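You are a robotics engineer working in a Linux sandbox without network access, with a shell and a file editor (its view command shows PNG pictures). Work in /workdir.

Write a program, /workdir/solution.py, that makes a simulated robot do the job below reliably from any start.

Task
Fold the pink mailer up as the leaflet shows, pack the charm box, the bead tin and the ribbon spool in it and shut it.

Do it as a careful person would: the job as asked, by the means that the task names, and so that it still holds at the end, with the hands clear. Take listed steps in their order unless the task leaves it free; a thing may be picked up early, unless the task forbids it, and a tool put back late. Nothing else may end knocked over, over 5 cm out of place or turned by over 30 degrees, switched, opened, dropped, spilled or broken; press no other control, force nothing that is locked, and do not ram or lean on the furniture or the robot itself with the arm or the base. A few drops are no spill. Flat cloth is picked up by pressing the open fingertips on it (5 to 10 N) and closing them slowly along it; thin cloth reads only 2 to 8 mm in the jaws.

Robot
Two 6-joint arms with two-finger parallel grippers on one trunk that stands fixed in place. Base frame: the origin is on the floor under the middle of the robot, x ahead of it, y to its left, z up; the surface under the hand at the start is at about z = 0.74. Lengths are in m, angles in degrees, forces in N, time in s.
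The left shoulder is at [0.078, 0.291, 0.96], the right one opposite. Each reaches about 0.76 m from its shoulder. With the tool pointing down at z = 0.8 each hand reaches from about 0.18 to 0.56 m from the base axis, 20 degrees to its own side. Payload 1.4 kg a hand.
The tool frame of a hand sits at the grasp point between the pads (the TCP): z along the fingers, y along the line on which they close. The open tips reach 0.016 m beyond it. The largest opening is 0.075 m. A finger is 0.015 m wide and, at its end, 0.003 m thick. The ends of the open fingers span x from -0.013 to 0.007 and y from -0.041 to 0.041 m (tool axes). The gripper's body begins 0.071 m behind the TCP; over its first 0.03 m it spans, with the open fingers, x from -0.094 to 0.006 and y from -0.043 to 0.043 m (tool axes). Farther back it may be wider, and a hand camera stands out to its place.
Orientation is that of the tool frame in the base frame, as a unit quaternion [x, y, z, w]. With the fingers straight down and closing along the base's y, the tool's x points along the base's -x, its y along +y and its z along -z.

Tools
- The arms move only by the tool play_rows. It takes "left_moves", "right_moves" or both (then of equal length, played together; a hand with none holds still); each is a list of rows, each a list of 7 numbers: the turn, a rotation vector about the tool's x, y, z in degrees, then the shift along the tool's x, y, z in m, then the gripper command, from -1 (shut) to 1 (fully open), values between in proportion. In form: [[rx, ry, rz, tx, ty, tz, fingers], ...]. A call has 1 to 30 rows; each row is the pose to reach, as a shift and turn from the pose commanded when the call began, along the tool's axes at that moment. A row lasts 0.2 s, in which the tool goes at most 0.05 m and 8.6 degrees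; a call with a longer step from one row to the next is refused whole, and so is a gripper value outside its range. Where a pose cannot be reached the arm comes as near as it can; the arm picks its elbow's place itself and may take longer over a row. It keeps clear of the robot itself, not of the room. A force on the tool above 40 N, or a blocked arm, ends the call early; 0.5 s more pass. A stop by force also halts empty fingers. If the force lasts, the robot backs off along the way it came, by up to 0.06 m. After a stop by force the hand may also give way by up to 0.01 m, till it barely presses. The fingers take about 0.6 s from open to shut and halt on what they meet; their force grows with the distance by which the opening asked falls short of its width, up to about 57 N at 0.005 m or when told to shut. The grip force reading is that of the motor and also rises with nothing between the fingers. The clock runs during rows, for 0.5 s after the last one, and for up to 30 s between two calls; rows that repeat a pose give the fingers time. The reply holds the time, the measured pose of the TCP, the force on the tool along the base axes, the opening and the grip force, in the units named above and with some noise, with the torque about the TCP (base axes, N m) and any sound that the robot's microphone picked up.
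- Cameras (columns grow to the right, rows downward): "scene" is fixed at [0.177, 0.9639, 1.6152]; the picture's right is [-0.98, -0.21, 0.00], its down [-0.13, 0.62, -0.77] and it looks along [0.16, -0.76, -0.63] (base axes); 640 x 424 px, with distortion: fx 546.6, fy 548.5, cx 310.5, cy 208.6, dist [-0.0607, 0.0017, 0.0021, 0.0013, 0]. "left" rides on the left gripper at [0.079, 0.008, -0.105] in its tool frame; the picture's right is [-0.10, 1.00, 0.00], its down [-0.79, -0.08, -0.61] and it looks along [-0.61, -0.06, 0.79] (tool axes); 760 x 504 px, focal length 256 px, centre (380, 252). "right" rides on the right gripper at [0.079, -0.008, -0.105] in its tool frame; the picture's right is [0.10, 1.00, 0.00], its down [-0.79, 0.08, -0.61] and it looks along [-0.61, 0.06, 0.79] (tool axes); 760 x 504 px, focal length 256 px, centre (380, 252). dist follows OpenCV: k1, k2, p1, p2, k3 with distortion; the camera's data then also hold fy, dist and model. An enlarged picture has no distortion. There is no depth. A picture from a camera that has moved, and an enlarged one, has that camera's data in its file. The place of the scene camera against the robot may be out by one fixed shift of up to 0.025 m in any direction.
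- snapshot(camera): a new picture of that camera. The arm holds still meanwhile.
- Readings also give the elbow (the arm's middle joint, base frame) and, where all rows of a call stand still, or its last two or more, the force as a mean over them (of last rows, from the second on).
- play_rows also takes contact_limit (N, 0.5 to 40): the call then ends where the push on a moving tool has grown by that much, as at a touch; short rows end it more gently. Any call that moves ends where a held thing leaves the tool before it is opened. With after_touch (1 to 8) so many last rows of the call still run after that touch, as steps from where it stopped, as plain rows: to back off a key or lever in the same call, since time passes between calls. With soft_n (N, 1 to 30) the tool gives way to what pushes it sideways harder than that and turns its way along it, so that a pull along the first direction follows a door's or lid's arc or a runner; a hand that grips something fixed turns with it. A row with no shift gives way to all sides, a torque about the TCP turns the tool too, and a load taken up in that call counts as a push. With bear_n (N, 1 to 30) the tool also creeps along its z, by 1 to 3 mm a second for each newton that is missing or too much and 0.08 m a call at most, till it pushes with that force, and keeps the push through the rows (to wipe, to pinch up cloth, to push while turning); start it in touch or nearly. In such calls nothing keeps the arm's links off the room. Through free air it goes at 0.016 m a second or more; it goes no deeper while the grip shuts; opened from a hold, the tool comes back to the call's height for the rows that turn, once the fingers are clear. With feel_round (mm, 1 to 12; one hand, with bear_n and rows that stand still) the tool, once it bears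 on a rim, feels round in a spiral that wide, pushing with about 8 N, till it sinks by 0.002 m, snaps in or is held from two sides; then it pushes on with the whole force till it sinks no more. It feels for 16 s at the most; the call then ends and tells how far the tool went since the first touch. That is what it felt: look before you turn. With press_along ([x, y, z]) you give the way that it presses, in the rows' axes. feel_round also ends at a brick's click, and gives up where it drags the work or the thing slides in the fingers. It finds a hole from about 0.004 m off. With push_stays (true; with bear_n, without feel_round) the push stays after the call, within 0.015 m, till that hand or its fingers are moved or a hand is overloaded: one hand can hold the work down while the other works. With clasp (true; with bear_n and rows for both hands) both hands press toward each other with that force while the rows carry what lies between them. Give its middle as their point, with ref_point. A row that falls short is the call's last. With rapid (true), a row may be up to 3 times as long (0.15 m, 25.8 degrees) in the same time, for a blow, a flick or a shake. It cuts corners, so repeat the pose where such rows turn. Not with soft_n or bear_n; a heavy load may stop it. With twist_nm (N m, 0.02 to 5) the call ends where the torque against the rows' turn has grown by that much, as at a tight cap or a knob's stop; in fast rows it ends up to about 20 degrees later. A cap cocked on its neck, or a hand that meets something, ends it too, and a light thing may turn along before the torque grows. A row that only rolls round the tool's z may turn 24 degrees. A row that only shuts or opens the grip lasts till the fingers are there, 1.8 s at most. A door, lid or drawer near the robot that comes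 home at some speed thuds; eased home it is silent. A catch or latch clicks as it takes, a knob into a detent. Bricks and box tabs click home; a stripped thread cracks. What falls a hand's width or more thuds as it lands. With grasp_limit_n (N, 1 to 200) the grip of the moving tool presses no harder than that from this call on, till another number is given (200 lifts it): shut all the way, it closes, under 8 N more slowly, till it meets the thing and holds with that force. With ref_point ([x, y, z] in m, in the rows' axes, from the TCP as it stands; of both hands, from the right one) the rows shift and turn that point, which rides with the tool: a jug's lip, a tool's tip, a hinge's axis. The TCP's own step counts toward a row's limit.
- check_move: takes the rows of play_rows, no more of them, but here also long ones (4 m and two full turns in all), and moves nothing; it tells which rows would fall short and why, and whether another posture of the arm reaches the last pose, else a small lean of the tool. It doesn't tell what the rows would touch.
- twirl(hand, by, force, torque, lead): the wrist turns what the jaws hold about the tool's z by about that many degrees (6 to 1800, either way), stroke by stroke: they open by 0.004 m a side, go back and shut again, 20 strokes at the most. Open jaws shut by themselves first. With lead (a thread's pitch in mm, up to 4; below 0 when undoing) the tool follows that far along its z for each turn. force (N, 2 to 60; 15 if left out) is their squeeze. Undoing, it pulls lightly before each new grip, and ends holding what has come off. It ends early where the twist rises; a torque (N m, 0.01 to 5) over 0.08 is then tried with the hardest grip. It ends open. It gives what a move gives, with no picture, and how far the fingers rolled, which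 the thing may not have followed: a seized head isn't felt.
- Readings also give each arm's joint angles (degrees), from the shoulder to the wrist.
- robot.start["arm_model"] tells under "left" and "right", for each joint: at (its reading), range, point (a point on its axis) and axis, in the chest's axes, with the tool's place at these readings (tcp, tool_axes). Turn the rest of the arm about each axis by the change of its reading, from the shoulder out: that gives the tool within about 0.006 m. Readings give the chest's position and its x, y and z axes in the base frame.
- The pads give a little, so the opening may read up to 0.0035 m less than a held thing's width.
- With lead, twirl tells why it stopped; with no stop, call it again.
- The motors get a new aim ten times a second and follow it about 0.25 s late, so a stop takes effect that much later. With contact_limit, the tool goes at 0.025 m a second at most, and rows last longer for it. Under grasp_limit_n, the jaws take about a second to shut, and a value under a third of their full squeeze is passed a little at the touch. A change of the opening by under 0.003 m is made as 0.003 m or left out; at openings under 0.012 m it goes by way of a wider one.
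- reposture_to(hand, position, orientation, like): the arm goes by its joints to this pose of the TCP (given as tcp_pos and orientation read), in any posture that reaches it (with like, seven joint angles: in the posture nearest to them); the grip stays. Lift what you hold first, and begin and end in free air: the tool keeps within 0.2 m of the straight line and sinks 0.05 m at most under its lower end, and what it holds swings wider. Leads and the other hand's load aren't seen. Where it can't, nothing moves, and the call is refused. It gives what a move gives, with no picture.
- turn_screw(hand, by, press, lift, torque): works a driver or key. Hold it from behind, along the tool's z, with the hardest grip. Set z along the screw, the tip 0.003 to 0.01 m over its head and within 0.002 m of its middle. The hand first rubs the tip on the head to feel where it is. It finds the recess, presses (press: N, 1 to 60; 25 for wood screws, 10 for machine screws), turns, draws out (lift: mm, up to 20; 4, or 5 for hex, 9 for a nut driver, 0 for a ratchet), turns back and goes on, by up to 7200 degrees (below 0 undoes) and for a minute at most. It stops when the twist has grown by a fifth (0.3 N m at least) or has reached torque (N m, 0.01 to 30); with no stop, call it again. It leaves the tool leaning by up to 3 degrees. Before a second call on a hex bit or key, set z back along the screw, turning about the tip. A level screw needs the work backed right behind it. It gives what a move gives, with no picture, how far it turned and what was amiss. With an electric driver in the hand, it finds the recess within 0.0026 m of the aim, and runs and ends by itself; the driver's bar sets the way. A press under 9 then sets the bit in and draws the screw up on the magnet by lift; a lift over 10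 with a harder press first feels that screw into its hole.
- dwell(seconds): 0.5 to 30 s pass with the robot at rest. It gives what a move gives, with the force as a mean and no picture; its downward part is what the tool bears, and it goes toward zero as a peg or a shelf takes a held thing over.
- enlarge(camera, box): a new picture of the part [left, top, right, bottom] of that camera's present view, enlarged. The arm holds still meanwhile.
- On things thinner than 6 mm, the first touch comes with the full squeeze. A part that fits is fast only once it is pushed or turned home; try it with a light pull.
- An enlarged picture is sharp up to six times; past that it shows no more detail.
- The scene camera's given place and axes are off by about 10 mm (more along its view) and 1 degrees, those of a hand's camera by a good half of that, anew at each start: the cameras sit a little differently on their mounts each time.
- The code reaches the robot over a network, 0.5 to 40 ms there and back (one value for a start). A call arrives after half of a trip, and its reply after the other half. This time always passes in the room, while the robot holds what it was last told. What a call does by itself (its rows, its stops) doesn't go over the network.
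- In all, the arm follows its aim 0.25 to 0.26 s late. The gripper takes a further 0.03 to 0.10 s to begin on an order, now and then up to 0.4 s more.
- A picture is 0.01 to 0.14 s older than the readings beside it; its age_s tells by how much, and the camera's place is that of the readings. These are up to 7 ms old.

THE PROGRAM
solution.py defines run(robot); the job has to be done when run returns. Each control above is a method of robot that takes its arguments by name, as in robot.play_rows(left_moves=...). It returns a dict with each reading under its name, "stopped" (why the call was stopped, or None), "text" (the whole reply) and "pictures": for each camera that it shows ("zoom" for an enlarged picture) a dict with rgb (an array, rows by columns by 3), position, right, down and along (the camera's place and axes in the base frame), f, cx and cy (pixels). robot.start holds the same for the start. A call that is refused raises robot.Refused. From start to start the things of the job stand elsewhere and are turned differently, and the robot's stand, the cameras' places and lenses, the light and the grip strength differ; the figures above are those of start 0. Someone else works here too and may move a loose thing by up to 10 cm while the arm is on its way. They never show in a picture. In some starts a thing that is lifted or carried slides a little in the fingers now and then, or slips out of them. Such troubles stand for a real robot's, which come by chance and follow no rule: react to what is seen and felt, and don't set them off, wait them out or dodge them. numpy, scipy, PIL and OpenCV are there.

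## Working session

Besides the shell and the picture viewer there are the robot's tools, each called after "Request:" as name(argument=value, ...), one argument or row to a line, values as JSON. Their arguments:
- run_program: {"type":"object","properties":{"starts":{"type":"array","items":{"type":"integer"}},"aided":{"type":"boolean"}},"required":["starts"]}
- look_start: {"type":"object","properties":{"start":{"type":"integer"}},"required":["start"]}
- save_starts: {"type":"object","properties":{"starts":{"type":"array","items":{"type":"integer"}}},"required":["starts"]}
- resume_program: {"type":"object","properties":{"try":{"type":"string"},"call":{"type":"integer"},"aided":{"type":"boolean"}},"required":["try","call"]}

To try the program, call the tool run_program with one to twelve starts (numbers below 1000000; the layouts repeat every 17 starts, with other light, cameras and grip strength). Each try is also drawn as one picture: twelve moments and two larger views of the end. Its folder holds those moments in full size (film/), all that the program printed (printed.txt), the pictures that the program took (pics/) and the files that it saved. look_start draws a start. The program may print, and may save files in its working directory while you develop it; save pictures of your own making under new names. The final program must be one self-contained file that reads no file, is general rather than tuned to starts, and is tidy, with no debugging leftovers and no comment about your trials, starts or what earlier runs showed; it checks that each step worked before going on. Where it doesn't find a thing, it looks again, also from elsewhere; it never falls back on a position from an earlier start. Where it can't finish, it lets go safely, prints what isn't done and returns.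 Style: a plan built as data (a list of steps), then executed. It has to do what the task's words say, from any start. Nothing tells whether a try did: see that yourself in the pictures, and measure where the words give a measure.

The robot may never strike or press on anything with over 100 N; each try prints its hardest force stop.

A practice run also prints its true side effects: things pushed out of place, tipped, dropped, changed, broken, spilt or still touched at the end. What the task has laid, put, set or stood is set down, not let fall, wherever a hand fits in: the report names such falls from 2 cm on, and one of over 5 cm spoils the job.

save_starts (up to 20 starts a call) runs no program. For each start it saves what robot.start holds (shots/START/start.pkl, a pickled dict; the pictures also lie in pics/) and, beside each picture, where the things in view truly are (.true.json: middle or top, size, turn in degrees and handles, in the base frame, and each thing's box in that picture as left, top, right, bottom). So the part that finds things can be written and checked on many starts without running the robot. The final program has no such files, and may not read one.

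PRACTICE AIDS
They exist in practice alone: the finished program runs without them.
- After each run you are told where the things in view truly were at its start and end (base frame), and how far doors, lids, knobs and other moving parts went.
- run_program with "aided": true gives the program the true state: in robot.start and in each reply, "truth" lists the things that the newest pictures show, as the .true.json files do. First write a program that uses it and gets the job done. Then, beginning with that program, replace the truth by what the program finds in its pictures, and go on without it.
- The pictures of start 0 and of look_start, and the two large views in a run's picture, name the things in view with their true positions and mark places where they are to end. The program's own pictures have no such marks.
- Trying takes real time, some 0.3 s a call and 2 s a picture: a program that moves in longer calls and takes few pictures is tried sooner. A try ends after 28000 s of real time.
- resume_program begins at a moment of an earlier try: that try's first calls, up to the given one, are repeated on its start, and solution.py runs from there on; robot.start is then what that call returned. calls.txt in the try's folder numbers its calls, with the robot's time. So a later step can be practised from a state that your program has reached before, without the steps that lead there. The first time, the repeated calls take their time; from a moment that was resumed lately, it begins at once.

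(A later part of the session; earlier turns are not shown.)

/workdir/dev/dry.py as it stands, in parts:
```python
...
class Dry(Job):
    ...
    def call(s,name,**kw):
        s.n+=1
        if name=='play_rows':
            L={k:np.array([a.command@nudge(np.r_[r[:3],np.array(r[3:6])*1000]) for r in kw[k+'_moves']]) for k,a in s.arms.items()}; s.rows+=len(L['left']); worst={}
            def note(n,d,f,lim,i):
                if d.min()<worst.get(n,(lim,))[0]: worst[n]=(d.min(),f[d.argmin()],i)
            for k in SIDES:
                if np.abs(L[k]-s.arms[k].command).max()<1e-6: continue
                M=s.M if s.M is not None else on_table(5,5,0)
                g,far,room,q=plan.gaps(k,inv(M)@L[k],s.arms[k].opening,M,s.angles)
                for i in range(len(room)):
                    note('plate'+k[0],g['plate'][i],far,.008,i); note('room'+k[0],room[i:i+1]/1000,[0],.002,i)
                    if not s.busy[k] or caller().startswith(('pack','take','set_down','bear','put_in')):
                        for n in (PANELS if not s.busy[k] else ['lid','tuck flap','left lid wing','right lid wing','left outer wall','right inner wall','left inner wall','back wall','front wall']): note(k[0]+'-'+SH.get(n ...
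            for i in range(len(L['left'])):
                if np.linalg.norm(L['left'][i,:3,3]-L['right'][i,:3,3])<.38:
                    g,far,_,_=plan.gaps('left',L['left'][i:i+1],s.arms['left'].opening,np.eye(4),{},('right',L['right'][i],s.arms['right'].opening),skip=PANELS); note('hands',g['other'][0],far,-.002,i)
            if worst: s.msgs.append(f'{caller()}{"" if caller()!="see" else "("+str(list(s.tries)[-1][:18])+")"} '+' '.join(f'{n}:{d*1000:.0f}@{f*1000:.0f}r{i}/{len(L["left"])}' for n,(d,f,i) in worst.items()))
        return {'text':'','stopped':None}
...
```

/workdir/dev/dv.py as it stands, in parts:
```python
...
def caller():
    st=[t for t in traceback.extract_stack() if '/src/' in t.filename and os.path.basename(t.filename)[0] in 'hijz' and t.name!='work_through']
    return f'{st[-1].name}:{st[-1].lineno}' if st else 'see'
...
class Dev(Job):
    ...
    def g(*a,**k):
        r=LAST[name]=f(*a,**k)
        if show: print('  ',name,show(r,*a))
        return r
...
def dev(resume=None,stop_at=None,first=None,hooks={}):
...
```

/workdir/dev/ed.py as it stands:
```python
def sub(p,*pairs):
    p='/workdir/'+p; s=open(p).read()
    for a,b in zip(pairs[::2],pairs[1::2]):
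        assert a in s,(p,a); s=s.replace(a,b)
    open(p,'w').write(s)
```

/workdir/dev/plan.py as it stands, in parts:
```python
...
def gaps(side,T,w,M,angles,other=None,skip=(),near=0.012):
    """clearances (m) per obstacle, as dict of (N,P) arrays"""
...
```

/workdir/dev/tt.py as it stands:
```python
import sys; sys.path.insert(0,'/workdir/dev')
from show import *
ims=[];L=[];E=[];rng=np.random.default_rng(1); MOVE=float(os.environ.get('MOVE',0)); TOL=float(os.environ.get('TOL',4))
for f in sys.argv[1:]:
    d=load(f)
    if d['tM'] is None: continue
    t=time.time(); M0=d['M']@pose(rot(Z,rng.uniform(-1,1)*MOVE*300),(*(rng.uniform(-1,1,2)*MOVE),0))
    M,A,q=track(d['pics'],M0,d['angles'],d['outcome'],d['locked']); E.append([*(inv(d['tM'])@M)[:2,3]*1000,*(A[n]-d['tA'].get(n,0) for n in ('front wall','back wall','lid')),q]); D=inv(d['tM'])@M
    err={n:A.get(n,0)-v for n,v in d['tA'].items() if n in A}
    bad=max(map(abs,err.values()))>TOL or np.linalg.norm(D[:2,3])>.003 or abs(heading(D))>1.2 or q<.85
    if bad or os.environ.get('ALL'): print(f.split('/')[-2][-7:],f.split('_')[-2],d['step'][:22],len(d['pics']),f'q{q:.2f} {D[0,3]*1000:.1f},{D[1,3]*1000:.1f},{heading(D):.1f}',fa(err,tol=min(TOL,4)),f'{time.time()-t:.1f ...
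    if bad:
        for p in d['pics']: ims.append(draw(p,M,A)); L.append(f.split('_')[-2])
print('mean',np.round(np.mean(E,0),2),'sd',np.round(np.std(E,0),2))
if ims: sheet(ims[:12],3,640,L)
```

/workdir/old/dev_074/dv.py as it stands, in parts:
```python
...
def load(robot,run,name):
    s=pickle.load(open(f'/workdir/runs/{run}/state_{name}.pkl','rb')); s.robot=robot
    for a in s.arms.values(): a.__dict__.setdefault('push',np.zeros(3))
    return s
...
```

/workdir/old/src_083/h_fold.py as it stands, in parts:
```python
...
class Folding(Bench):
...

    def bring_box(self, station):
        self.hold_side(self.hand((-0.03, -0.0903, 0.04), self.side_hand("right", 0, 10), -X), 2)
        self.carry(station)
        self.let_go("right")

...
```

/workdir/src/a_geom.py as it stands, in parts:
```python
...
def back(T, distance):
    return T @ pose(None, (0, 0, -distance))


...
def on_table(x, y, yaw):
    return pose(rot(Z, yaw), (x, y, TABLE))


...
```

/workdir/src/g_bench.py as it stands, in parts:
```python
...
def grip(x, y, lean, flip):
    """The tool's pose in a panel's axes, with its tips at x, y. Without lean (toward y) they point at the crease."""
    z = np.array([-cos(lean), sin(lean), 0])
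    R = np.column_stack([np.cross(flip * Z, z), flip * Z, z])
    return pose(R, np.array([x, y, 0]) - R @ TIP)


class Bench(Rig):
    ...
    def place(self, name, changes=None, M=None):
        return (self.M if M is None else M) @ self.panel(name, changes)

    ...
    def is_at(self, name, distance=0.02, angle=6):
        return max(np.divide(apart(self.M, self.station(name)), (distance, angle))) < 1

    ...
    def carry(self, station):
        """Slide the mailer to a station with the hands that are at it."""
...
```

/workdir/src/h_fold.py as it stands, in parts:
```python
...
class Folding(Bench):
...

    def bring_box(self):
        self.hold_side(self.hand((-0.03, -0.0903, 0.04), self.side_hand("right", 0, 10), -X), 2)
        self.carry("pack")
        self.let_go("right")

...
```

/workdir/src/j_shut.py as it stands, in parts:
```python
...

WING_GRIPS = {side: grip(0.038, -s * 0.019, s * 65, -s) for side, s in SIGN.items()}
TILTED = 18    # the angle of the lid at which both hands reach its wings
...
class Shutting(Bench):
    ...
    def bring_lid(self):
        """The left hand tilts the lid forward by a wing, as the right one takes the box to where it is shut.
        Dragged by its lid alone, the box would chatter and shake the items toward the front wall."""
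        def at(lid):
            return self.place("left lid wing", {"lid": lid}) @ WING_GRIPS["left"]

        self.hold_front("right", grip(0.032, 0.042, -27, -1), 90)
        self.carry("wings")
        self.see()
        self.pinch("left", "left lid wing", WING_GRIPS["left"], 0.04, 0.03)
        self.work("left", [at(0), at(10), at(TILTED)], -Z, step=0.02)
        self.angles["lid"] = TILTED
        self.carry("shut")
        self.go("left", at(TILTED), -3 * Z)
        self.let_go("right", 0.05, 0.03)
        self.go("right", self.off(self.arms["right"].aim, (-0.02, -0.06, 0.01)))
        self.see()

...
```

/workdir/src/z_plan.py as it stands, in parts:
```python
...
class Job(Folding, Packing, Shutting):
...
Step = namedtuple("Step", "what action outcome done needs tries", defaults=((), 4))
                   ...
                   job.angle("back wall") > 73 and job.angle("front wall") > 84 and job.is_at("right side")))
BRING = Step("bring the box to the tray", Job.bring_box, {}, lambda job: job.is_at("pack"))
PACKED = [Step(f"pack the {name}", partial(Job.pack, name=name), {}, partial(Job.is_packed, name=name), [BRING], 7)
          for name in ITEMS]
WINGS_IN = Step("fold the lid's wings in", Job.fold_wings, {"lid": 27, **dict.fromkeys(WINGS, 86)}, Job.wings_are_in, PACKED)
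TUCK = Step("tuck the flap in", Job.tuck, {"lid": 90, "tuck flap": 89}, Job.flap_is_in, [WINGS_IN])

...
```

```bash
cd /workdir; export OMP_NUM_THREADS=1; cat > /tmp/wr.py <<'E'
import sys; sys.path.insert(0,'/workdir/dev'); sys.argv[0]='tt.py'
from dv import *
import plan
s=pickle.load(open('/workdir/runs/084_start0/state_0767.pkl','rb'))
a=s.arms['right']; R=[]
for x,y,lean in product((.036,.044),(.02,.035,.05,.06),(-40,-50,-60,-70)):
    G=grip(x,y,lean,-1); g=[];r=[]
    for M in (on_table(.33,-.08,13),on_table(.468,-.095,-11)):
        T=s.place('front wall',{'front wall':90},M)@G
        D,far,room,q=plan.gaps('right',np.array([inv(M)@back(T,b) for b in (0,.02,.04)]),.03,M,{**s.angles,'front wall':90,'lid':18})
        g.append([round(1000*D[n].min()) for n in ('tuck flap','right lid wing','right wall top')]); r.append(round(a.room(T)))
    r+=[round(a.room(s.place('front wall',{'front wall':90},on_table(.33,yy,-12))@G)) for yy in (-.035,-.155)]
    R.append((np.min(g),x,y,lean,np.min(g,0).tolist(),r))
for r in sorted(R)[::-1][:9]: print(r)
E
python3 /tmp/wr.py
```

```text
(np.int64(12), 0.044, 0.02, -50, [12, 26, 19], [21, 35, 6, 0])
(np.int64(10), 0.036, 0.02, -50, [10, 20, 13], [20, 34, 5, 0])
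(np.int64(9), 0.044, 0.035, -50, [24, 28, 9], [22, 34, 3, 0])
(np.int64(7), 0.044, 0.05, -40, [15, 39, 7], [23, 38, 9, 3])
(np.int64(7), 0.044, 0.02, -60, [34, 13, 7], [22, 30, -1, -3])
(np.int64(3), 0.036, 0.035, -50, [21, 22, 3], [22, 33, 3, 0])
(np.int64(2), 0.044, 0.035, -40, [2, 36, 18], [22, 39, 12, 4])
(np.int64(1), 0.044, 0.06, -50, [35, 32, 1], [22, 32, 0, 2])
(np.int64(1), 0.036, 0.05, -40, [12, 32, 1], [22, 37, 9, 3])
```

```bash
cd /workdir; export OMP_NUM_THREADS=1; python3 - <<'E'
import sys; sys.path.insert(0,'/workdir/dev')
from ed import sub
sub('src/z_plan.py','''BRING = Step("bring the box to the tray", Job.bring_box, {}, lambda job: job.is_at("pack"))
''','''TO_TRAY = Step("bring the box to the tray", partial(Job.bring_box, station="pack"), {}, lambda job: job.is_at("pack"))
TO_HANDS = Step("bring the box between the hands", partial(Job.bring_box, station="wings"), {},
                lambda job: job.is_at("wings") or job.is_at("shut", 0.07, 20))
''','[BRING]','[TO_TRAY]',', Job.wings_are_in, PACKED)',''', Job.wings_are_in,
                [*PACKED, TO_HANDS])''')
sub('src/h_fold.py','def bring_box(self):','def bring_box(self, station):','self.carry("pack")','self.carry(station)')
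sub('src/j_shut.py','grip(0.032, 0.042, -27, -1)','grip(0.044, 0.026, -50, -1)',
 'WING_GRIPS = {side: grip(0.038, -s * 0.019, s * 65, -s) for side, s in SIGN.items()}','WING_GRIPS = {"left": grip(0.038, -0.019, 65, -1), "right": grip(0.038, 0.019, -69, 1)}')
sub('dev/dry.py',"if np.abs(L[k]-s.arms[k].command).max()<1e-6: continue","if np.abs(L[k]-s.arms[k].command).max()<1e-6 and not caller().startswith('bring_lid'): continue")
E
FROM=charm python3 dev/dry.py | grep -v -E "^(put_in|set_down|pack|take|bear)"; cat > solution.py <<'E'
import sys; sys.path.insert(0,'/workdir/dev')
from dv import *
run=dev()
E
```

```text
(no output)
```

Request:
run_program(
  starts=[18,19,21,22,24,25,31,32],
  aided=true,
)

```text
start 18: the program ran to its end; ended at 866 s after 894 calls; force stops 0; side effects: none; picture: runs/093_start18/film.png
truly, at the start (base frame, m): pink mailer middle [0.409, -0.252, 0.741], turned -63.0 degrees; charm box middle [0.377, 0.102, 0.752], turned -81.0 degrees; pink mailer inside top [0.412, -0.25, 0.743], turned -63.0 degrees; bead tin middle [0.466, 0.11, 0.752], turned -95.0 degrees; ribbon spool middle [0.556, 0.118, 0.752], turned -70.0 degrees; pink mailer front wall middle [0.328, -0.293, 0.741], turned to 0.0 degrees (shut 90.0, open 0.0); pink mailer left outer wall middle [0.352, -0.14, 0.741], turned to -0.0 degrees (shut 90.0, open 0.0); pink mailer left front ear middle [0.276, -0.189, 0.741], turned to -0.0 degrees (shut 90.0, open 0.0); pink mailer back wall middle [0.489, -0.211, 0.741], turned to -0.0 degrees (shut 90.0, open 0.0); pink mailer left wall top middle [0.336, -0.109, 0.741], turned to 0.0 degrees (shut 90.0, open 0.0); pink mailer left back ear middle [0.436, -0.108, 0.741], turned to 0.0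 degrees (shut 90.0, open 0.0); pink mailer right outer wall middle [0.465, -0.363, 0.741], turned to -0.0 degrees (shut 90.0, open 0.0); pink mailer right front ear middle [0.382, -0.396, 0.741], turned to -0.0 degrees (shut 90.0, open 0.0); pink mailer left inner wall middle [0.321, -0.079, 0.741], turned to 0.0 degrees (shut 90.0, open 0.0); pink mailer right back ear middle [0.541, -0.315, 0.741], turned to 0.0 degrees (shut 90.0, open 0.0); pink mailer right wall top middle [0.481, -0.395, 0.741], turned to 0.0 degrees (shut 90.0, open 0.0)
truly, at the end (base frame, m): pink mailer middle [0.344, -0.095, 0.741], turned -102.0 degrees; charm box middle [0.332, -0.138, 0.751], turned 169.0 degrees; pink mailer inside top [0.348, -0.095, 0.743], turned -102.0 degrees; bead tin middle [0.343, -0.094, 0.752], turned 171.0 degrees; ribbon spool middle [0.353, -0.04, 0.751], turned -147.0 degrees; pink mailer right lid wing middle [0.399, -0.215, 0.859], turned to 0.1 degrees (shut 90.0, open 0.0); pink mailer tuck flap middle [0.451, -0.118, 0.938], turned to 0.0 degrees (shut 90.0, open 0.0); pink mailer left wall top middle [0.363, -0.007, 0.805], turned to 80.4 degrees (shut 90.0, open 0.0); pink mailer left lid wing middle [0.445, -0.009, 0.859], turned to -0.3 degrees (shut 90.0, open 0.0); pink mailer right wall top middle [0.324, -0.183, 0.805], turned to 81.2 degrees (shut 90.0, open 0.0); pink mailer left front ear middle [0.331, 0.0, 0.772], turned to 89.5 degrees (shut 90.0, open 0.0); pink mailer lid middle [0.422, -0.112, 0.858], turned to -20.1 degrees (shut 90.0, open 0.0); pink mailer left inner wall middle [0.363, -0.01, 0.775], turned to 98.9 degrees (shut 90.0, open 0.0); pink mailer left outer wall middle [0.364, -0.003, 0.773], turned to 89.6 degrees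 (shut 90.0, open 0.0); pink mailer front wall middle [0.286, -0.082, 0.773], turned to 89.4 degrees (shut 90.0, open 0.0); pink mailer right outer wall middle [0.324, -0.186, 0.773], turned to 89.6 degrees (shut 90.0, open 0.0)
truly, parts that move: pink mailer front wall turns from 90 (shut) to 0 (open) degrees: 0 at the start, 0 to 146.1 on the way, 89.4 at the end; pink mailer left outer wall turns from 90 (shut) to 0 (open) degrees: -0 at the start, -0 to 90.7 on the way, 89.6 at the end; pink mailer left front ear turns from 90 (shut) to 0 (open) degrees: -0 at the start, -22.6 to 168.2 on the way, 89.5 at the end; pink mailer back wall turns from 90 (shut) to 0 (open) degrees: -0 at the start, -0 to 144.7 on the way, 89.4 at the end; pink mailer left wall top turns from 90 (shut) to 0 (open) degrees: 0 at the start, 0 to 99.1 on the way, 80.4 at the end; pink mailer left back ear turns from 90 (shut) to 0 (open) degrees: 0 at the start, -19.4 to 172 on the way, 89.5 at the end; pink mailer right outer wall turns from 90 (shut) to 0 (open) degrees: -0 at the start, -0 to 90.7 on the way, 89.6 at the end; pink mailer right front ear turns from 90 (shut) to 0 (open) degrees: -0 at the start, -22.6 to 172 on the way, 89.6 at the end
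Could not pack the ribbon spool. Not done: pack the ribbon spool; fold the lid's wings in; tuck the flap in; press the lid home.

start 19: the program ran to its end; ended at 659 s after 650 calls; force stops 0; side effects: none; picture: runs/093_start19/film.png
truly, at the start (base frame, m): pink mailer middle [0.325, -0.088, 0.741], turned -122.0 degrees; charm box middle [0.464, 0.179, 0.752], turned 81.0 degrees; pink mailer inside top [0.329, -0.09, 0.743], turned -122.0 degrees; bead tin middle [0.376, 0.199, 0.752], turned 67.0 degrees; ribbon spool middle [0.289, 0.22, 0.752], turned 92.0 degrees; order tray middle [0.376, 0.199, 0.744], turned 77.0 degrees; pink mailer left front ear middle [0.311, 0.057, 0.741], turned to -0.0 degrees (shut 90.0, open 0.0); pink mailer left inner wall middle [0.428, 0.076, 0.741], turned to 0.0 degrees (shut 90.0, open 0.0); pink mailer front wall middle [0.249, -0.041, 0.741], turned to 0.0 degrees (shut 90.0, open 0.0); pink mailer left wall top middle [0.41, 0.047, 0.741], turned to 0.0 degrees (shut 90.0, open 0.0); pink mailer left outer wall middle [0.391, 0.018, 0.741], turned to -0.0 degrees (shut 90.0, open 0.0); pink mailer right front ear middle [0.188, -0.14, 0.741], turned to -0.0 degrees (shut 90.0, open 0.0); pink mailer right outer wall middle [0.259, -0.194, 0.741], turned to -0.0 degrees (shut 90.0, open 0.0); pink mailer back wall middle [0.402, -0.136, 0.741], turned to -0.0 degrees (shut 90.0, open 0.0); pink mailer right wall top middle [0.24, -0.224, 0.741], turned to 0.0 degrees (shut 90.0, open 0.0); pink mailer right back ear middle [0.339, -0.234, 0.741], turned to 0.0 degrees (shut 90.0, open 0.0)
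truly, at the end (base frame, m): pink mailer middle [0.338, -0.197, 0.741], turned -94.0 degrees; charm box middle [0.464, 0.179, 0.752], turned 81.0 degrees; pink mailer inside top [0.342, -0.197, 0.743], turned -94.0 degrees; bead tin middle [0.376, 0.199, 0.752], turned 67.0 degrees; ribbon spool middle [0.289, 0.22, 0.752], turned 92.0 degrees; pink mailer right lid wing middle [0.414, -0.308, 0.858], turned to 0.1 degrees (shut 90.0, open 0.0); pink mailer tuck flap middle [0.452, -0.205, 0.937], turned to 0.0 degrees (shut 90.0, open 0.0); pink mailer right wall top middle [0.332, -0.287, 0.805], turned to 81.6 degrees (shut 90.0, open 0.0); pink mailer left lid wing middle [0.428, -0.098, 0.859], turned to 0.7 degrees (shut 90.0, open 0.0); pink mailer lid middle [0.42, -0.203, 0.858], turned to -19.9 degrees (shut 90.0, open 0.0); pink mailer right outer wall middle [0.332, -0.291, 0.773], turned to 89.6 degrees (shut 90.0, open 0.0); pink mailer right inner wall middle [0.333, -0.283, 0.774], turned to 97.7 degrees (shut 90.0, open 0.0); pink mailer right back ear middle [0.366, -0.289, 0.773], turned to 89.5 degrees (shut 90.0, open 0.0); pink mailer left front ear middle [0.311, -0.111, 0.772], turned to 103.2 degrees (shut 90.0, open 0.0); pink mailer right front ear middle [0.3, -0.285, 0.772], turned to 89.5 degrees (shut 90.0, open 0.0); pink mailer left back ear middle [0.378, -0.113, 0.772], turned to 97.3 degrees (shut 90.0, open 0.0)
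truly, parts that move: pink mailer left front ear turns from 90 (shut) to 0 (open) degrees: -0 at the start, -24.1 to 172 on the way, 103.2 at the end; pink mailer left inner wall turns from 90 (shut) to 0 (open) degrees: 0 at the start, 0 to 0 on the way, 0 at the end; pink mailer front wall turns from 90 (shut) to 0 (open) degrees: 0 at the start, -0.1 to 146.7 on the way, 90.2 at the end; pink mailer left wall top turns from 90 (shut) to 0 (open) degrees: 0 at the start, -0.1 to 0.1 on the way, 0.1 at the end; pink mailer left outer wall turns from 90 (shut) to 0 (open) degrees: -0 at the start, -0 to 1.5 on the way, 0.1 at the end; pink mailer right front ear turns from 90 (shut) to 0 (open) degrees: -0 at the start, -24.1 to 172 on the way, 89.5 at the end; pink mailer right outer wall turns from 90 (shut) to 0 (open) degrees: -0 at the start, -0 to 90.7 on the way, 89.6 at the end; pink mailer back wall turns from 90 (shut) to 0 (open) degrees: -0 at the start, -0 to 143.3 on the way, 87.9 at the end
Could not roll the left side wall over and lock it. Not done: roll the left side wall over and lock it; pack the charm box; pack the bead tin; pack the ribbon spool; fold the lid's wings in; tuck the

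start 21: the program ran to its end; ended at 844 s after 890 calls; force stops 0; side effects: none; picture: runs/093_start21/film.png
truly, at the start (base frame, m): pink mailer middle [0.441, -0.286, 0.741], turned -119.0 degrees; charm box middle [0.458, 0.046, 0.752], turned -83.0 degrees; pink mailer inside top [0.444, -0.288, 0.743], turned -119.0 degrees; bead tin middle [0.548, 0.051, 0.752], turned -97.0 degrees; ribbon spool middle [0.638, 0.056, 0.752], turned -72.0 degrees; pink mailer front wall middle [0.362, -0.242, 0.741], turned to 0.0 degrees (shut 90.0, open 0.0); pink mailer right front ear middle [0.307, -0.345, 0.741], turned to -0.0 degrees (shut 90.0, open 0.0); pink mailer left front ear middle [0.419, -0.141, 0.741], turned to -0.0 degrees (shut 90.0, open 0.0); pink mailer right outer wall middle [0.381, -0.395, 0.741], turned to -0.0 degrees (shut 90.0, open 0.0); pink mailer left outer wall middle [0.501, -0.176, 0.741], turned to -0.0 degrees (shut 90.0, open 0.0); pink mailer right wall top middle [0.364, -0.426, 0.741], turned to 0.0 degrees (shut 90.0, open 0.0); pink mailer left wall top middle [0.518, -0.146, 0.741], turned to 0.0 degrees (shut 90.0, open 0.0); pink mailer back wall middle [0.52, -0.329, 0.741], turned to -0.0 degrees (shut 90.0, open 0.0); pink mailer right inner wall middle [0.348, -0.456, 0.741], turned to 0.0 degrees (shut 90.0, open 0.0); pink mailer left inner wall middle [0.534, -0.116, 0.741], turned to 0.0 degrees (shut 90.0, open 0.0); pink mailer right back ear middle [0.463, -0.431, 0.741], turned to 0.0 degrees (shut 90.0, open 0.0)
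truly, at the end (base frame, m): pink mailer middle [0.468, -0.131, 0.741], turned -102.0 degrees; pink mailer left wall top middle [0.486, -0.043, 0.804], turned to 94.7 degrees (shut 90.0, open 0.0); pink mailer right wall top middle [0.449, -0.219, 0.805], turned to 81.3 degrees (shut 90.0, open 0.0); pink mailer left lid wing middle [0.485, -0.05, 0.779], turned to 89.0 degrees (shut 90.0, open 0.0); pink mailer left outer wall middle [0.487, -0.039, 0.773], turned to 89.6 degrees (shut 90.0, open 0.0); pink mailer left inner wall middle [0.486, -0.046, 0.773], turned to 84.7 degrees (shut 90.0, open 0.0); pink mailer right lid wing middle [0.451, -0.211, 0.779], turned to 89.0 degrees (shut 90.0, open 0.0); pink mailer right outer wall middle [0.448, -0.222, 0.773], turned to 89.6 degrees (shut 90.0, open 0.0); pink mailer right inner wall middle [0.449, -0.215, 0.775], turned to 98.0 degrees (shut 90.0, open 0.0); pink mailer lid middle [0.468, -0.131, 0.802], turned to 91.2 degrees (shut 90.0, open 0.0); order tray middle [0.548, 0.051, 0.744], turned -87.0 degrees; pink mailer front wall middle [0.409, -0.118, 0.773], turned to 89.2 degrees (shut 90.0, open 0.0); pink mailer tuck flap middle [0.412, -0.119, 0.772], turned to 88.4 degrees (shut 90.0, open 0.0); pink mailer back wall middle [0.525, -0.143, 0.773], turned to 91.1 degrees (shut 90.0, open 0.0)
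truly, parts that move: pink mailer front wall turns from 90 (shut) to 0 (open) degrees: 0 at the start, 0 to 146.1 on the way, 89.2 at the end; pink mailer right front ear turns from 90 (shut) to 0 (open) degrees: -0 at the start, -22.7 to 172 on the way, 89.5 at the end; pink mailer left front ear turns from 90 (shut) to 0 (open) degrees: -0 at the start, -22.7 to 172 on the way, 89.5 at the end; pink mailer right outer wall turns from 90 (shut) to 0 (open) degrees: -0 at the start, -0 to 90.7 on the way, 89.6 at the end; pink mailer left outer wall turns from 90 (shut) to 0 (open) degrees: -0 at the start, -0 to 90.7 on the way, 89.6 at the end; pink mailer right wall top turns from 90 (shut) to 0 (open) degrees: 0 at the start, 0 to 99 on the way, 81.3 at the end; pink mailer left wall top turns from 90 (shut) to 0 (open) degrees: 0 at the start, -0.1 to 98.9 on the way, 94.7 at the end; pink mailer back wall turns from 90 (shut) to 0 (open) degrees: -0 at the start, -0 to 144.6 on the way, 91.1 at the end
The mailer is folded, packed and shut.

start 22: the program ran to its end; ended at 852 s after 838 calls; force stops 0; side effects: none; picture: runs/093_start22/film.png
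truly, at the start (base frame, m): pink mailer middle [0.421, -0.225, 0.741], turned -114.0 degrees; charm box middle [0.601, 0.13, 0.752], turned 104.0 degrees; pink mailer inside top [0.425, -0.227, 0.743], turned -114.0 degrees; bead tin middle [0.512, 0.115, 0.752], turned 90.0 degrees; ribbon spool middle [0.423, 0.099, 0.752], turned 115.0 degrees; pink mailer front wall middle [0.338, -0.189, 0.741], turned to 0.0 degrees (shut 90.0, open 0.0); pink mailer left front ear middle [0.386, -0.083, 0.741], turned to -0.0 degrees (shut 90.0, open 0.0); pink mailer right front ear middle [0.293, -0.296, 0.741], turned to -0.0 degrees (shut 90.0, open 0.0); pink mailer left outer wall middle [0.471, -0.111, 0.741], turned to -0.0 degrees (shut 90.0, open 0.0); pink mailer right outer wall middle [0.371, -0.34, 0.741], turned to -0.0 degrees (shut 90.0, open 0.0); pink mailer left wall top middle [0.485, -0.079, 0.741], turned to 0.0 degrees (shut 90.0, open 0.0); pink mailer right wall top middle [0.357, -0.372, 0.741], turned to 0.0 degrees (shut 90.0, open 0.0); pink mailer back wall middle [0.504, -0.262, 0.741], turned to -0.0 degrees (shut 90.0, open 0.0); pink mailer left inner wall middle [0.499, -0.048, 0.741], turned to 0.0 degrees (shut 90.0, open 0.0); pink mailer right inner wall middle [0.343, -0.403, 0.741], turned to 0.0 degrees (shut 90.0, open 0.0); pink mailer left back ear middle [0.549, -0.155, 0.741], turned to 0.0 degrees (shut 90.0, open 0.0)
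truly, at the end (base frame, m): pink mailer middle [0.339, -0.111, 0.741], turned -103.0 degrees; charm box middle [0.601, 0.13, 0.752], turned 104.0 degrees; pink mailer inside top [0.343, -0.112, 0.743], turned -103.0 degrees; bead tin middle [0.512, 0.115, 0.752], turned 90.0 degrees; ribbon spool middle [0.423, 0.099, 0.752], turned 115.0 degrees; pink mailer right lid wing middle [0.393, -0.232, 0.859], turned to 0.1 degrees (shut 90.0, open 0.0); pink mailer tuck flap middle [0.444, -0.136, 0.939], turned to 0.0 degrees (shut 90.0, open 0.0); pink mailer left wall top middle [0.359, -0.024, 0.805], turned to 80.6 degrees (shut 90.0, open 0.0); pink mailer left lid wing middle [0.44, -0.027, 0.859], turned to -0.6 degrees (shut 90.0, open 0.0); pink mailer right wall top middle [0.319, -0.199, 0.805], turned to 81.4 degrees (shut 90.0, open 0.0); pink mailer lid middle [0.416, -0.129, 0.859], turned to -19.0 degrees (shut 90.0, open 0.0); pink mailer left front ear middle [0.327, -0.016, 0.772], turned to 89.5 degrees (shut 90.0, open 0.0); pink mailer left inner wall middle [0.358, -0.027, 0.775], turned to 98.7 degrees (shut 90.0, open 0.0); pink mailer left outer wall middle [0.36, -0.02, 0.773], turned to 89.6 degrees (shut 90.0, open 0.0); pink mailer right outer wall middle [0.318, -0.203, 0.773], turned to 89.6 degrees (shut 90.0, open 0.0); pink mailer right inner wall middle [0.32, -0.196, 0.775], turned to 97.8 degrees (shut 90.0, open 0.0)
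truly, parts that move: pink mailer front wall turns from 90 (shut) to 0 (open) degrees: 0 at the start, -0.1 to 146.6 on the way, 89.3 at the end; pink mailer left front ear turns from 90 (shut) to 0 (open) degrees: -0 at the start, -24 to 172 on the way, 89.5 at the end; pink mailer right front ear turns from 90 (shut) to 0 (open) degrees: -0 at the start, -24 to 172 on the way, 89.7 at the end; pink mailer left outer wall turns from 90 (shut) to 0 (open) degrees: -0 at the start, -0 to 90.7 on the way, 89.6 at the end; pink mailer right outer wall turns from 90 (shut) to 0 (open) degrees: -0 at the start, -0 to 90.7 on the way, 89.6 at the end; pink mailer left wall top turns from 90 (shut) to 0 (open) degrees: 0 at the start, 0 to 99 on the way, 80.6 at the end; pink mailer right wall top turns from 90 (shut) to 0 (open) degrees: 0 at the start, 0 to 98.2 on the way, 81.4 at the end; pink mailer back wall turns from 90 (shut) to 0 (open) degrees: -0 at the start, -0 to 143.4 on the way, 89.2 at the end
Could not pack the charm box. Not done: pack the charm box; pack the bead tin; pack the ribbon spool; fold the lid's wings in; tuck the flap in; press the lid home.

start 24: the program ran to its end; ended at 882 s after 860 calls; force stops 0; side effects: none; picture: runs/093_start24/film.png
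truly, at the start (base frame, m): pink mailer middle [0.389, -0.14, 0.741], turned -85.0 degrees; charm box middle [0.302, 0.163, 0.752], turned -80.0 degrees; pink mailer inside top [0.393, -0.139, 0.743], turned -85.0 degrees; bead tin middle [0.392, 0.172, 0.752], turned -94.0 degrees; ribbon spool middle [0.481, 0.182, 0.752], turned -69.0 degrees; order tray middle [0.392, 0.172, 0.744], turned -84.0 degrees; pink mailer left inner wall middle [0.371, 0.054, 0.741], turned to 0.0 degrees (shut 90.0, open 0.0); pink mailer front wall middle [0.299, -0.148, 0.741], turned to 0.0 degrees (shut 90.0, open 0.0); pink mailer left wall top middle [0.374, 0.019, 0.741], turned to 0.0 degrees (shut 90.0, open 0.0); pink mailer left front ear middle [0.289, -0.032, 0.741], turned to -0.0 degrees (shut 90.0, open 0.0); pink mailer left outer wall middle [0.377, -0.015, 0.741], turned to -0.0 degrees (shut 90.0, open 0.0); pink mailer right front ear middle [0.31, -0.264, 0.741], turned to -0.0 degrees (shut 90.0, open 0.0); pink mailer left back ear middle [0.467, -0.016, 0.741], turned to 0.0 degrees (shut 90.0, open 0.0); pink mailer right outer wall middle [0.4, -0.264, 0.741], turned to -0.0 degrees (shut 90.0, open 0.0); pink mailer back wall middle [0.479, -0.131, 0.741], turned to -0.0 degrees (shut 90.0, open 0.0); pink mailer right wall top middle [0.403, -0.299, 0.741], turned to 0.0 degrees (shut 90.0, open 0.0)
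truly, at the end (base frame, m): pink mailer middle [0.328, -0.038, 0.741], turned -103.0 degrees; charm box middle [0.301, 0.173, 0.752], turned -81.0 degrees; pink mailer inside top [0.332, -0.039, 0.743], turned -103.0 degrees; bead tin middle [0.392, 0.172, 0.752], turned -94.0 degrees; ribbon spool middle [0.481, 0.182, 0.752], turned -69.0 degrees; pink mailer right lid wing middle [0.383, -0.159, 0.859], turned to 0.1 degrees (shut 90.0, open 0.0); pink mailer tuck flap middle [0.434, -0.062, 0.939], turned to 0.0 degrees (shut 90.0, open 0.0); pink mailer right wall top middle [0.308, -0.126, 0.805], turned to 82.4 degrees (shut 90.0, open 0.0); pink mailer lid middle [0.406, -0.056, 0.859], turned to -19.0 degrees (shut 90.0, open 0.0); pink mailer left lid wing middle [0.429, 0.047, 0.859], turned to -0.3 degrees (shut 90.0, open 0.0); pink mailer left wall top middle [0.348, 0.05, 0.805], turned to 80.9 degrees (shut 90.0, open 0.0); pink mailer right outer wall middle [0.308, -0.13, 0.773], turned to 89.6 degrees (shut 90.0, open 0.0); pink mailer right back ear middle [0.341, -0.134, 0.772], turned to 89.7 degrees (shut 90.0, open 0.0); pink mailer right inner wall middle [0.309, -0.123, 0.774], turned to 96.9 degrees (shut 90.0, open 0.0); pink mailer left front ear middle [0.316, 0.057, 0.772], turned to 89.5 degrees (shut 90.0, open 0.0); pink mailer right front ear middle [0.276, -0.119, 0.772], turned to 89.7 degrees (shut 90.0, open 0.0)
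truly, parts that move: pink mailer left inner wall turns from 90 (shut) to 0 (open) degrees: 0 at the start, 0 to 106.5 on the way, 98.4 at the end; pink mailer front wall turns from 90 (shut) to 0 (open) degrees: 0 at the start, -0.3 to 147 on the way, 89.3 at the end; pink mailer left wall top turns from 90 (shut) to 0 (open) degrees: 0 at the start, 0 to 99.1 on the way, 80.9 at the end; pink mailer left front ear turns from 90 (shut) to 0 (open) degrees: -0 at the start, -24.9 to 171.9 on the way, 89.5 at the end; pink mailer left outer wall turns from 90 (shut) to 0 (open) degrees: -0 at the start, -0 to 90.7 on the way, 89.6 at the end; pink mailer right front ear turns from 90 (shut) to 0 (open) degrees: -0 at the start, -24.9 to 172 on the way, 89.7 at the end; pink mailer left back ear turns from 90 (shut) to 0 (open) degrees: 0 at the start, -16.4 to 167.7 on the way, 89.5 at the end; pink mailer right outer wall turns from 90 (shut) to 0 (open) degrees: -0 at the start, -0 to 90.7 on the way, 89.6 at the end
Could not pack the charm box. Not done: pack the charm box; pack the bead tin; pack the ribbon spool; fold the lid's wings in; tuck the flap in; press the lid home.

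start 25: the program ran to its end; ended at 966 s after 1018 calls; force stops 0; side effects: none; picture: runs/093_start25/film.png
truly, at the start (base frame, m): pink mailer middle [0.428, -0.105, 0.741], turned -65.0 degrees; charm box middle [0.355, 0.253, 0.752], turned -90.0 degrees; pink mailer inside top [0.432, -0.103, 0.743], turned -65.0 degrees; bead tin middle [0.445, 0.246, 0.752], turned -104.0 degrees; ribbon spool middle [0.535, 0.24, 0.752], turned -79.0 degrees; pink mailer left front ear middle [0.298, -0.038, 0.741], turned to -0.0 degrees (shut 90.0, open 0.0); pink mailer left outer wall middle [0.375, 0.008, 0.741], turned to -0.0 degrees (shut 90.0, open 0.0); pink mailer front wall middle [0.347, -0.144, 0.741], turned to 0.0 degrees (shut 90.0, open 0.0); order tray middle [0.445, 0.246, 0.744], turned -94.0 degrees; pink mailer left wall top middle [0.36, 0.039, 0.741], turned to 0.0 degrees (shut 90.0, open 0.0); pink mailer left inner wall middle [0.346, 0.07, 0.741], turned to 0.0 degrees (shut 90.0, open 0.0); pink mailer left back ear middle [0.46, 0.038, 0.741], turned to 0.0 degrees (shut 90.0, open 0.0); pink mailer right front ear middle [0.397, -0.248, 0.741], turned to -0.0 degrees (shut 90.0, open 0.0); pink mailer back wall middle [0.511, -0.066, 0.741], turned to -0.0 degrees (shut 90.0, open 0.0); pink mailer right outer wall middle [0.482, -0.218, 0.741], turned to -0.0 degrees (shut 90.0, open 0.0); pink mailer left lid wing middle [0.546, 0.067, 0.741], turned to 0.0 degrees (shut 90.0, open 0.0)
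truly, at the end (base frame, m): pink mailer middle [0.49, -0.16, 0.741], turned -86.0 degrees; charm box middle [0.476, -0.1, 0.751], turned -178.0 degrees; bead tin middle [0.477, -0.153, 0.752], turned 169.0 degrees; ribbon spool middle [0.481, -0.206, 0.751], turned -163.0 degrees; pink mailer tuck flap middle [0.432, -0.164, 0.883], turned to -25.7 degrees (shut 90.0, open 0.0); pink mailer right lid wing middle [0.491, -0.243, 0.812], turned to 88.3 degrees (shut 90.0, open 0.0); pink mailer right wall top middle [0.496, -0.25, 0.805], turned to 81.1 degrees (shut 90.0, open 0.0); pink mailer left lid wing middle [0.48, -0.078, 0.812], turned to 88.3 degrees (shut 90.0, open 0.0); pink mailer left wall top middle [0.484, -0.071, 0.804], turned to 93.6 degrees (shut 90.0, open 0.0); pink mailer lid middle [0.498, -0.16, 0.832], turned to 60.2 degrees (shut 90.0, open 0.0); pink mailer right outer wall middle [0.496, -0.254, 0.773], turned to 89.6 degrees (shut 90.0, open 0.0); pink mailer right inner wall middle [0.495, -0.247, 0.775], turned to 98.2 degrees (shut 90.0, open 0.0); pink mailer left outer wall middle [0.484, -0.067, 0.773], turned to 89.6 degrees (shut 90.0, open 0.0); pink mailer left inner wall middle [0.484, -0.074, 0.773], turned to 85.7 degrees (shut 90.0, open 0.0); pink mailer front wall middle [0.431, -0.164, 0.773], turned to 90.5 degrees (shut 90.0, open 0.0); pink mailer back wall middle [0.548, -0.157, 0.773], turned to 90.8 degrees (shut 90.0, open 0.0)
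truly, parts that move: pink mailer left front ear turns from 90 (shut) to 0 (open) degrees: -0 at the start, -23.6 to 169.4 on the way, 90 at the end; pink mailer left outer wall turns from 90 (shut) to 0 (open) degrees: -0 at the start, -0 to 90.7 on the way, 89.6 at the end; pink mailer front wall turns from 90 (shut) to 0 (open) degrees: 0 at the start, 0 to 146.5 on the way, 90.5 at the end; pink mailer left wall top turns from 90 (shut) to 0 (open) degrees: 0 at the start, 0 to 99.1 on the way, 93.6 at the end; pink mailer left inner wall turns from 90 (shut) to 0 (open) degrees: 0 at the start, 0 to 109.3 on the way, 85.7 at the end; pink mailer left back ear turns from 90 (shut) to 0 (open) degrees: 0 at the start, -23.6 to 171.1 on the way, 89.5 at the end; pink mailer right front ear turns from 90 (shut) to 0 (open) degrees: -0 at the start, -23.6 to 172 on the way, 89.5 at the end; pink mailer back wall turns from 90 (shut) to 0 (open) degrees: -0 at the start, -0 to 146.3 on the way, 90.8 at the end
Could not tuck the flap in. Not done: tuck the flap in; press the lid home.

start 31: the program ran to its end; ended at 682 s after 695 calls; force stops 0; side effects: none; picture: runs/093_start31/film.png
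truly, at the start (base frame, m): pink mailer middle [0.275, -0.115, 0.741], turned -127.0 degrees; charm box middle [0.271, 0.158, 0.752], turned -84.0 degrees; pink mailer inside top [0.279, -0.118, 0.743], turned -127.0 degrees; bead tin middle [0.361, 0.162, 0.752], turned -98.0 degrees; ribbon spool middle [0.45, 0.165, 0.752], turned -73.0 degrees; order tray middle [0.361, 0.162, 0.744], turned -88.0 degrees; pink mailer back wall middle [0.348, -0.169, 0.741], turned to -0.0 degrees (shut 90.0, open 0.0); pink mailer left outer wall middle [0.35, -0.015, 0.741], turned to -0.0 degrees (shut 90.0, open 0.0); pink mailer left back ear middle [0.416, -0.075, 0.741], turned to 0.0 degrees (shut 90.0, open 0.0); pink mailer front wall middle [0.203, -0.061, 0.741], turned to 0.0 degrees (shut 90.0, open 0.0); pink mailer left wall top middle [0.371, 0.013, 0.741], turned to 0.0 degrees (shut 90.0, open 0.0); pink mailer left front ear middle [0.273, 0.031, 0.741], turned to -0.0 degrees (shut 90.0, open 0.0); pink mailer right outer wall middle [0.201, -0.216, 0.741], turned to -0.0 degrees (shut 90.0, open 0.0); pink mailer lid middle [0.42, -0.222, 0.741], turned to -0.0 degrees (shut 90.0, open 0.0); pink mailer right back ear middle [0.278, -0.262, 0.741], turned to 0.0 degrees (shut 90.0, open 0.0); pink mailer left inner wall middle [0.391, 0.041, 0.741], turned to 0.0 degrees (shut 90.0, open 0.0)
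truly, at the end (base frame, m): pink mailer middle [0.36, -0.192, 0.741], turned -85.0 degrees; charm box middle [0.271, 0.158, 0.752], turned -84.0 degrees; pink mailer inside top [0.364, -0.192, 0.743], turned -85.0 degrees; bead tin middle [0.361, 0.162, 0.752], turned -98.0 degrees; ribbon spool middle [0.45, 0.165, 0.752], turned -73.0 degrees; pink mailer right lid wing middle [0.449, -0.29, 0.859], turned to 0.1 degrees (shut 90.0, open 0.0); pink mailer left lid wing middle [0.43, -0.08, 0.859], turned to 0.4 degrees (shut 90.0, open 0.0); pink mailer right wall top middle [0.368, -0.282, 0.805], turned to 81.6 degrees (shut 90.0, open 0.0); pink mailer tuck flap middle [0.47, -0.182, 0.938], turned to 0.0 degrees (shut 90.0, open 0.0); pink mailer lid middle [0.439, -0.185, 0.858], turned to -21.1 degrees (shut 90.0, open 0.0); pink mailer left front ear middle [0.318, -0.109, 0.773], turned to 98.0 degrees (shut 90.0, open 0.0); pink mailer right front ear middle [0.334, -0.285, 0.773], turned to 89.5 degrees (shut 90.0, open 0.0); pink mailer right outer wall middle [0.368, -0.285, 0.773], turned to 89.6 degrees (shut 90.0, open 0.0); pink mailer right inner wall middle [0.367, -0.278, 0.775], turned to 97.7 degrees (shut 90.0, open 0.0); pink mailer right back ear middle [0.4, -0.279, 0.772], turned to 89.5 degrees (shut 90.0, open 0.0); pink mailer left back ear middle [0.385, -0.103, 0.772], turned to 97.2 degrees (shut 90.0, open 0.0)
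truly, parts that move: pink mailer back wall turns from 90 (shut) to 0 (open) degrees: -0 at the start, -0 to 146.3 on the way, 89.8 at the end; pink mailer left outer wall turns from 90 (shut) to 0 (open) degrees: -0 at the start, -0 to 1.3 on the way, 1 at the end; pink mailer left back ear turns from 90 (shut) to 0 (open) degrees: 0 at the start, -23.6 to 166.6 on the way, 97.2 at the end; pink mailer front wall turns from 90 (shut) to 0 (open) degrees: 0 at the start, -0.4 to 145.9 on the way, 88.1 at the end; pink mailer left wall top turns from 90 (shut) to 0 (open) degrees: 0 at the start, -0.1 to 0 on the way, 0 at the end; pink mailer left front ear turns from 90 (shut) to 0 (open) degrees: -0 at the start, -22.1 to 168.1 on the way, 98 at the end; pink mailer right outer wall turns from 90 (shut) to 0 (open) degrees: -0 at the start, -0 to 90.7 on the way, 89.6 at the end; pink mailer lid turns from 90 (shut) to 0 (open) degrees: -0 at the start, -45.8 to 0.4 on the way, -21.1 at the end
Could not roll the left side wall over and lock it. Not done: roll the left side wall over and lock it; pack the charm box; pack the bead tin; pack the ribbon spool; fold the lid's wings in; tuck the

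start 32: the program ran to its end; ended at 268 s after 251 calls; force stops 0; side effects: none; picture: runs/093_start32/film.png
truly, at the start (base frame, m): pink mailer middle [0.35, -0.231, 0.741], turned -85.0 degrees; charm box middle [0.353, 0.071, 0.752], turned -70.0 degrees; pink mailer inside top [0.354, -0.231, 0.743], turned -85.0 degrees; bead tin middle [0.44, 0.096, 0.752], turned -84.0 degrees; ribbon spool middle [0.526, 0.121, 0.752], turned -59.0 degrees; pink mailer front wall middle [0.26, -0.24, 0.741], turned to 0.0 degrees (shut 90.0, open 0.0); pink mailer left front ear middle [0.251, -0.124, 0.741], turned to -0.0 degrees (shut 90.0, open 0.0); pink mailer left outer wall middle [0.339, -0.107, 0.741], turned to -0.0 degrees (shut 90.0, open 0.0); pink mailer left wall top middle [0.335, -0.072, 0.741], turned to 0.0 degrees (shut 90.0, open 0.0); pink mailer left inner wall middle [0.332, -0.038, 0.741], turned to 0.0 degrees (shut 90.0, open 0.0); pink mailer back wall middle [0.44, -0.223, 0.741], turned to -0.0 degrees (shut 90.0, open 0.0); pink mailer left back ear middle [0.428, -0.108, 0.741], turned to 0.0 degrees (shut 90.0, open 0.0); pink mailer right front ear middle [0.272, -0.355, 0.741], turned to -0.0 degrees (shut 90.0, open 0.0); pink mailer right outer wall middle [0.361, -0.356, 0.741], turned to -0.0 degrees (shut 90.0, open 0.0); pink mailer right wall top middle [0.365, -0.391, 0.741], turned to 0.0 degrees (shut 90.0, open 0.0); pink mailer right back ear middle [0.449, -0.339, 0.741], turned to 0.0 degrees (shut 90.0, open 0.0)
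truly, at the end (base frame, m): pink mailer middle [0.398, -0.121, 0.741], turned -155.0 degrees; charm box middle [0.353, 0.082, 0.752], turned -72.0 degrees; pink mailer inside top [0.399, -0.124, 0.743], turned -155.0 degrees; bead tin middle [0.44, 0.104, 0.752], turned -87.0 degrees; ribbon spool middle [0.528, 0.125, 0.752], turned -62.0 degrees; pink mailer tuck flap middle [0.483, -0.308, 0.885], turned to -0.0 degrees (shut 90.0, open 0.0); pink mailer right lid wing middle [0.362, -0.297, 0.826], turned to 0.1 degrees (shut 90.0, open 0.0); pink mailer lid middle [0.458, -0.253, 0.826], turned to 0.3 degrees (shut 90.0, open 0.0); pink mailer front wall middle [0.372, -0.065, 0.773], turned to 85.8 degrees (shut 90.0, open 0.0); pink mailer right front ear middle [0.265, -0.109, 0.771], turned to -10.2 degrees (shut 90.0, open 0.0); pink mailer right back ear middle [0.325, -0.242, 0.763], turned to 0.1 degrees (shut 90.0, open 0.0); pink mailer back wall middle [0.432, -0.195, 0.764], turned to 44.2 degrees (shut 90.0, open 0.0); pink mailer left lid wing middle [0.554, -0.209, 0.826], turned to 0.0 degrees (shut 90.0, open 0.0); pink mailer left front ear middle [0.476, -0.013, 0.771], turned to -10.2 degrees (shut 90.0, open 0.0); pink mailer right outer wall middle [0.284, -0.172, 0.742], turned to 0.0 degrees (shut 90.0, open 0.0); pink mailer right wall top middle [0.252, -0.187, 0.742], turned to 0.0 degrees (shut 90.0, open 0.0)
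truly, parts that move: pink mailer front wall turns from 90 (shut) to 0 (open) degrees: 0 at the start, 0 to 146.4 on the way, 85.8 at the end; pink mailer left front ear turns from 90 (shut) to 0 (open) degrees: -0 at the start, -23.4 to -0 on the way, -10.2 at the end; pink mailer left outer wall turns from 90 (shut) to 0 (open) degrees: -0 at the start, -0 to 1.3 on the way, 0.2 at the end; pink mailer left wall top turns from 90 (shut) to 0 (open) degrees: 0 at the start, -0.1 to 0 on the way, -0 at the end; pink mailer left inner wall turns from 90 (shut) to 0 (open) degrees: 0 at the start, 0 to 0.1 on the way, 0 at the end; pink mailer back wall turns from 90 (shut) to 0 (open) degrees: -0 at the start, -0 to 99.5 on the way, 44.2 at the end; pink mailer left back ear turns from 90 (shut) to 0 (open) degrees: 0 at the start, 0 to 0 on the way, 0 at the end; pink mailer right front ear turns from 90 (shut) to 0 (open) degrees: -0 at the start, -23.4 to -0 on the way, -10.2 at the end
Could not fold the back wall up. Not done: fold the back wall up; fold the right ears in; fold the left ears in; roll the right side wall over and lock it; roll the left side wall over and lock it; pa
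```

```bash
cd /workdir; for k in 18 19 21 22 24 25 31 32; do echo "--- $k"; grep -E "Trouble|CRASH|leant|misfit" runs/093_start$k/log.txt | cut -c1-230 | sed 's/.*misfit/misfit/' | uniq -c | head -12; done
```

```text
--- 18
      1 misfit 0.96 n113
      1 misfit 0.97 n113
      1 Trouble as it went to pack the ribbon spool: the left hand cannot reach [0.324 -0.066 0.943]
      3 Trouble as it went to pack the ribbon spool: the left hand cannot reach [0.325 -0.066 0.943]
      1 Trouble as it went to pack the ribbon spool: the left hand cannot reach [0.324 -0.066 0.943]
      1 Trouble as it went to pack the ribbon spool: the left hand cannot reach [0.325 -0.066 0.943]
--- 19
      1 misfit 0.90 n107
      1 misfit 0.89 n113
      1 Trouble as it went to fold the front wall up: the mailer has been moved
      1 Trouble as it went to roll the left side wall over and lock it: left hand would fall short: row 20, 21, 22 (row 20: the arm would meet the robot's body; short by 0.012 m and 1.0 degrees; no clear posture reaches the last pose from
      1 Trouble as it went to roll the left side wall over and lock it: left hand would fall short: row 21, 22 (row 21: the arm would meet the robot's body; short by 0.017 m and 1.0 degrees; no clear posture reaches the last pose from her
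      1 Trouble as it went to roll the left side wall over and lock it: left hand would fall short: row 21, 22 (row 21: the arm would meet the robot's body; short by 0.018 m and 1.0 degrees; no clear posture reaches the last pose from her
      1 Trouble as it went to roll the left side wall over and lock it: left hand would fall short: row 20, 21, 22 (row 20: the arm would meet the robot's body; short by 0.014 m and 1.0 degrees; no clear posture reaches the last pose from
--- 21
      1 misfit 0.95 n113
      1 misfit 1.09 n113
      1 Trouble as it went to lift the blank: left hand would fall short: row 12 (row 12: the arm would meet the other arm; short by 0.006 m and 0.0 degrees; no clear posture reaches the last pose from here; it does with the tool turned b
      1 Trouble as it went to fold the back wall up: the mailer has been moved
--- 22
      1 misfit 0.85 n113
      1 misfit 0.89 n113
      1 Trouble as it went to fold the back wall up: the mailer has been moved
      7 Trouble as it went to pack the charm box: the charm box is not to be seen
--- 24
      1 misfit 0.95 n113
      1 misfit 0.83 n113
      7 Trouble as it went to pack the charm box: the box has been moved
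--- 25
      1 misfit 0.91 n113
      1 misfit 0.84 n113
      2 Trouble as it went to pack the charm box: the charm box is no longer there
      1 Trouble as it went to tuck the flap in: stopped in row 1 (left hand): the arm was blocked (hand on something outside); the commanded pose is now the measured one
      1 Trouble as it went to draw back: the right hand cannot reach [0.454 -0.121 1.011]
      2 Trouble as it went to tuck the flap in: stopped in row 3 (left hand): the arm was blocked (hand on something outside); the commanded pose is now the measured one
--- 31
      1 misfit 0.91 n107
      1 misfit 0.94 n107
      1 Trouble as it went to roll the left side wall over and lock it: left hand would fall short: row 19, 20 (row 19: the arm would meet the robot's body; short by 0.016 m and 1.0 degrees; no clear posture reaches the last pose from her
      1 Trouble as it went to roll the left side wall over and lock it: left hand would fall short: row 19, 20 (row 19: the arm would meet the robot's body; short by 0.011 m and 1.0 degrees; no clear posture reaches the last pose from her
      2 Trouble as it went to roll the left side wall over and lock it: left hand would fall short: row 19, 20 (row 19: the arm would meet the robot's body; short by 0.006 m and 0.0 degrees; another posture of the arm reaches the last pos
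--- 32
      1 misfit 0.84 n113
      1 misfit 0.81 n113
      4 Trouble as it went to fold the back wall up: the mailer has been moved
```

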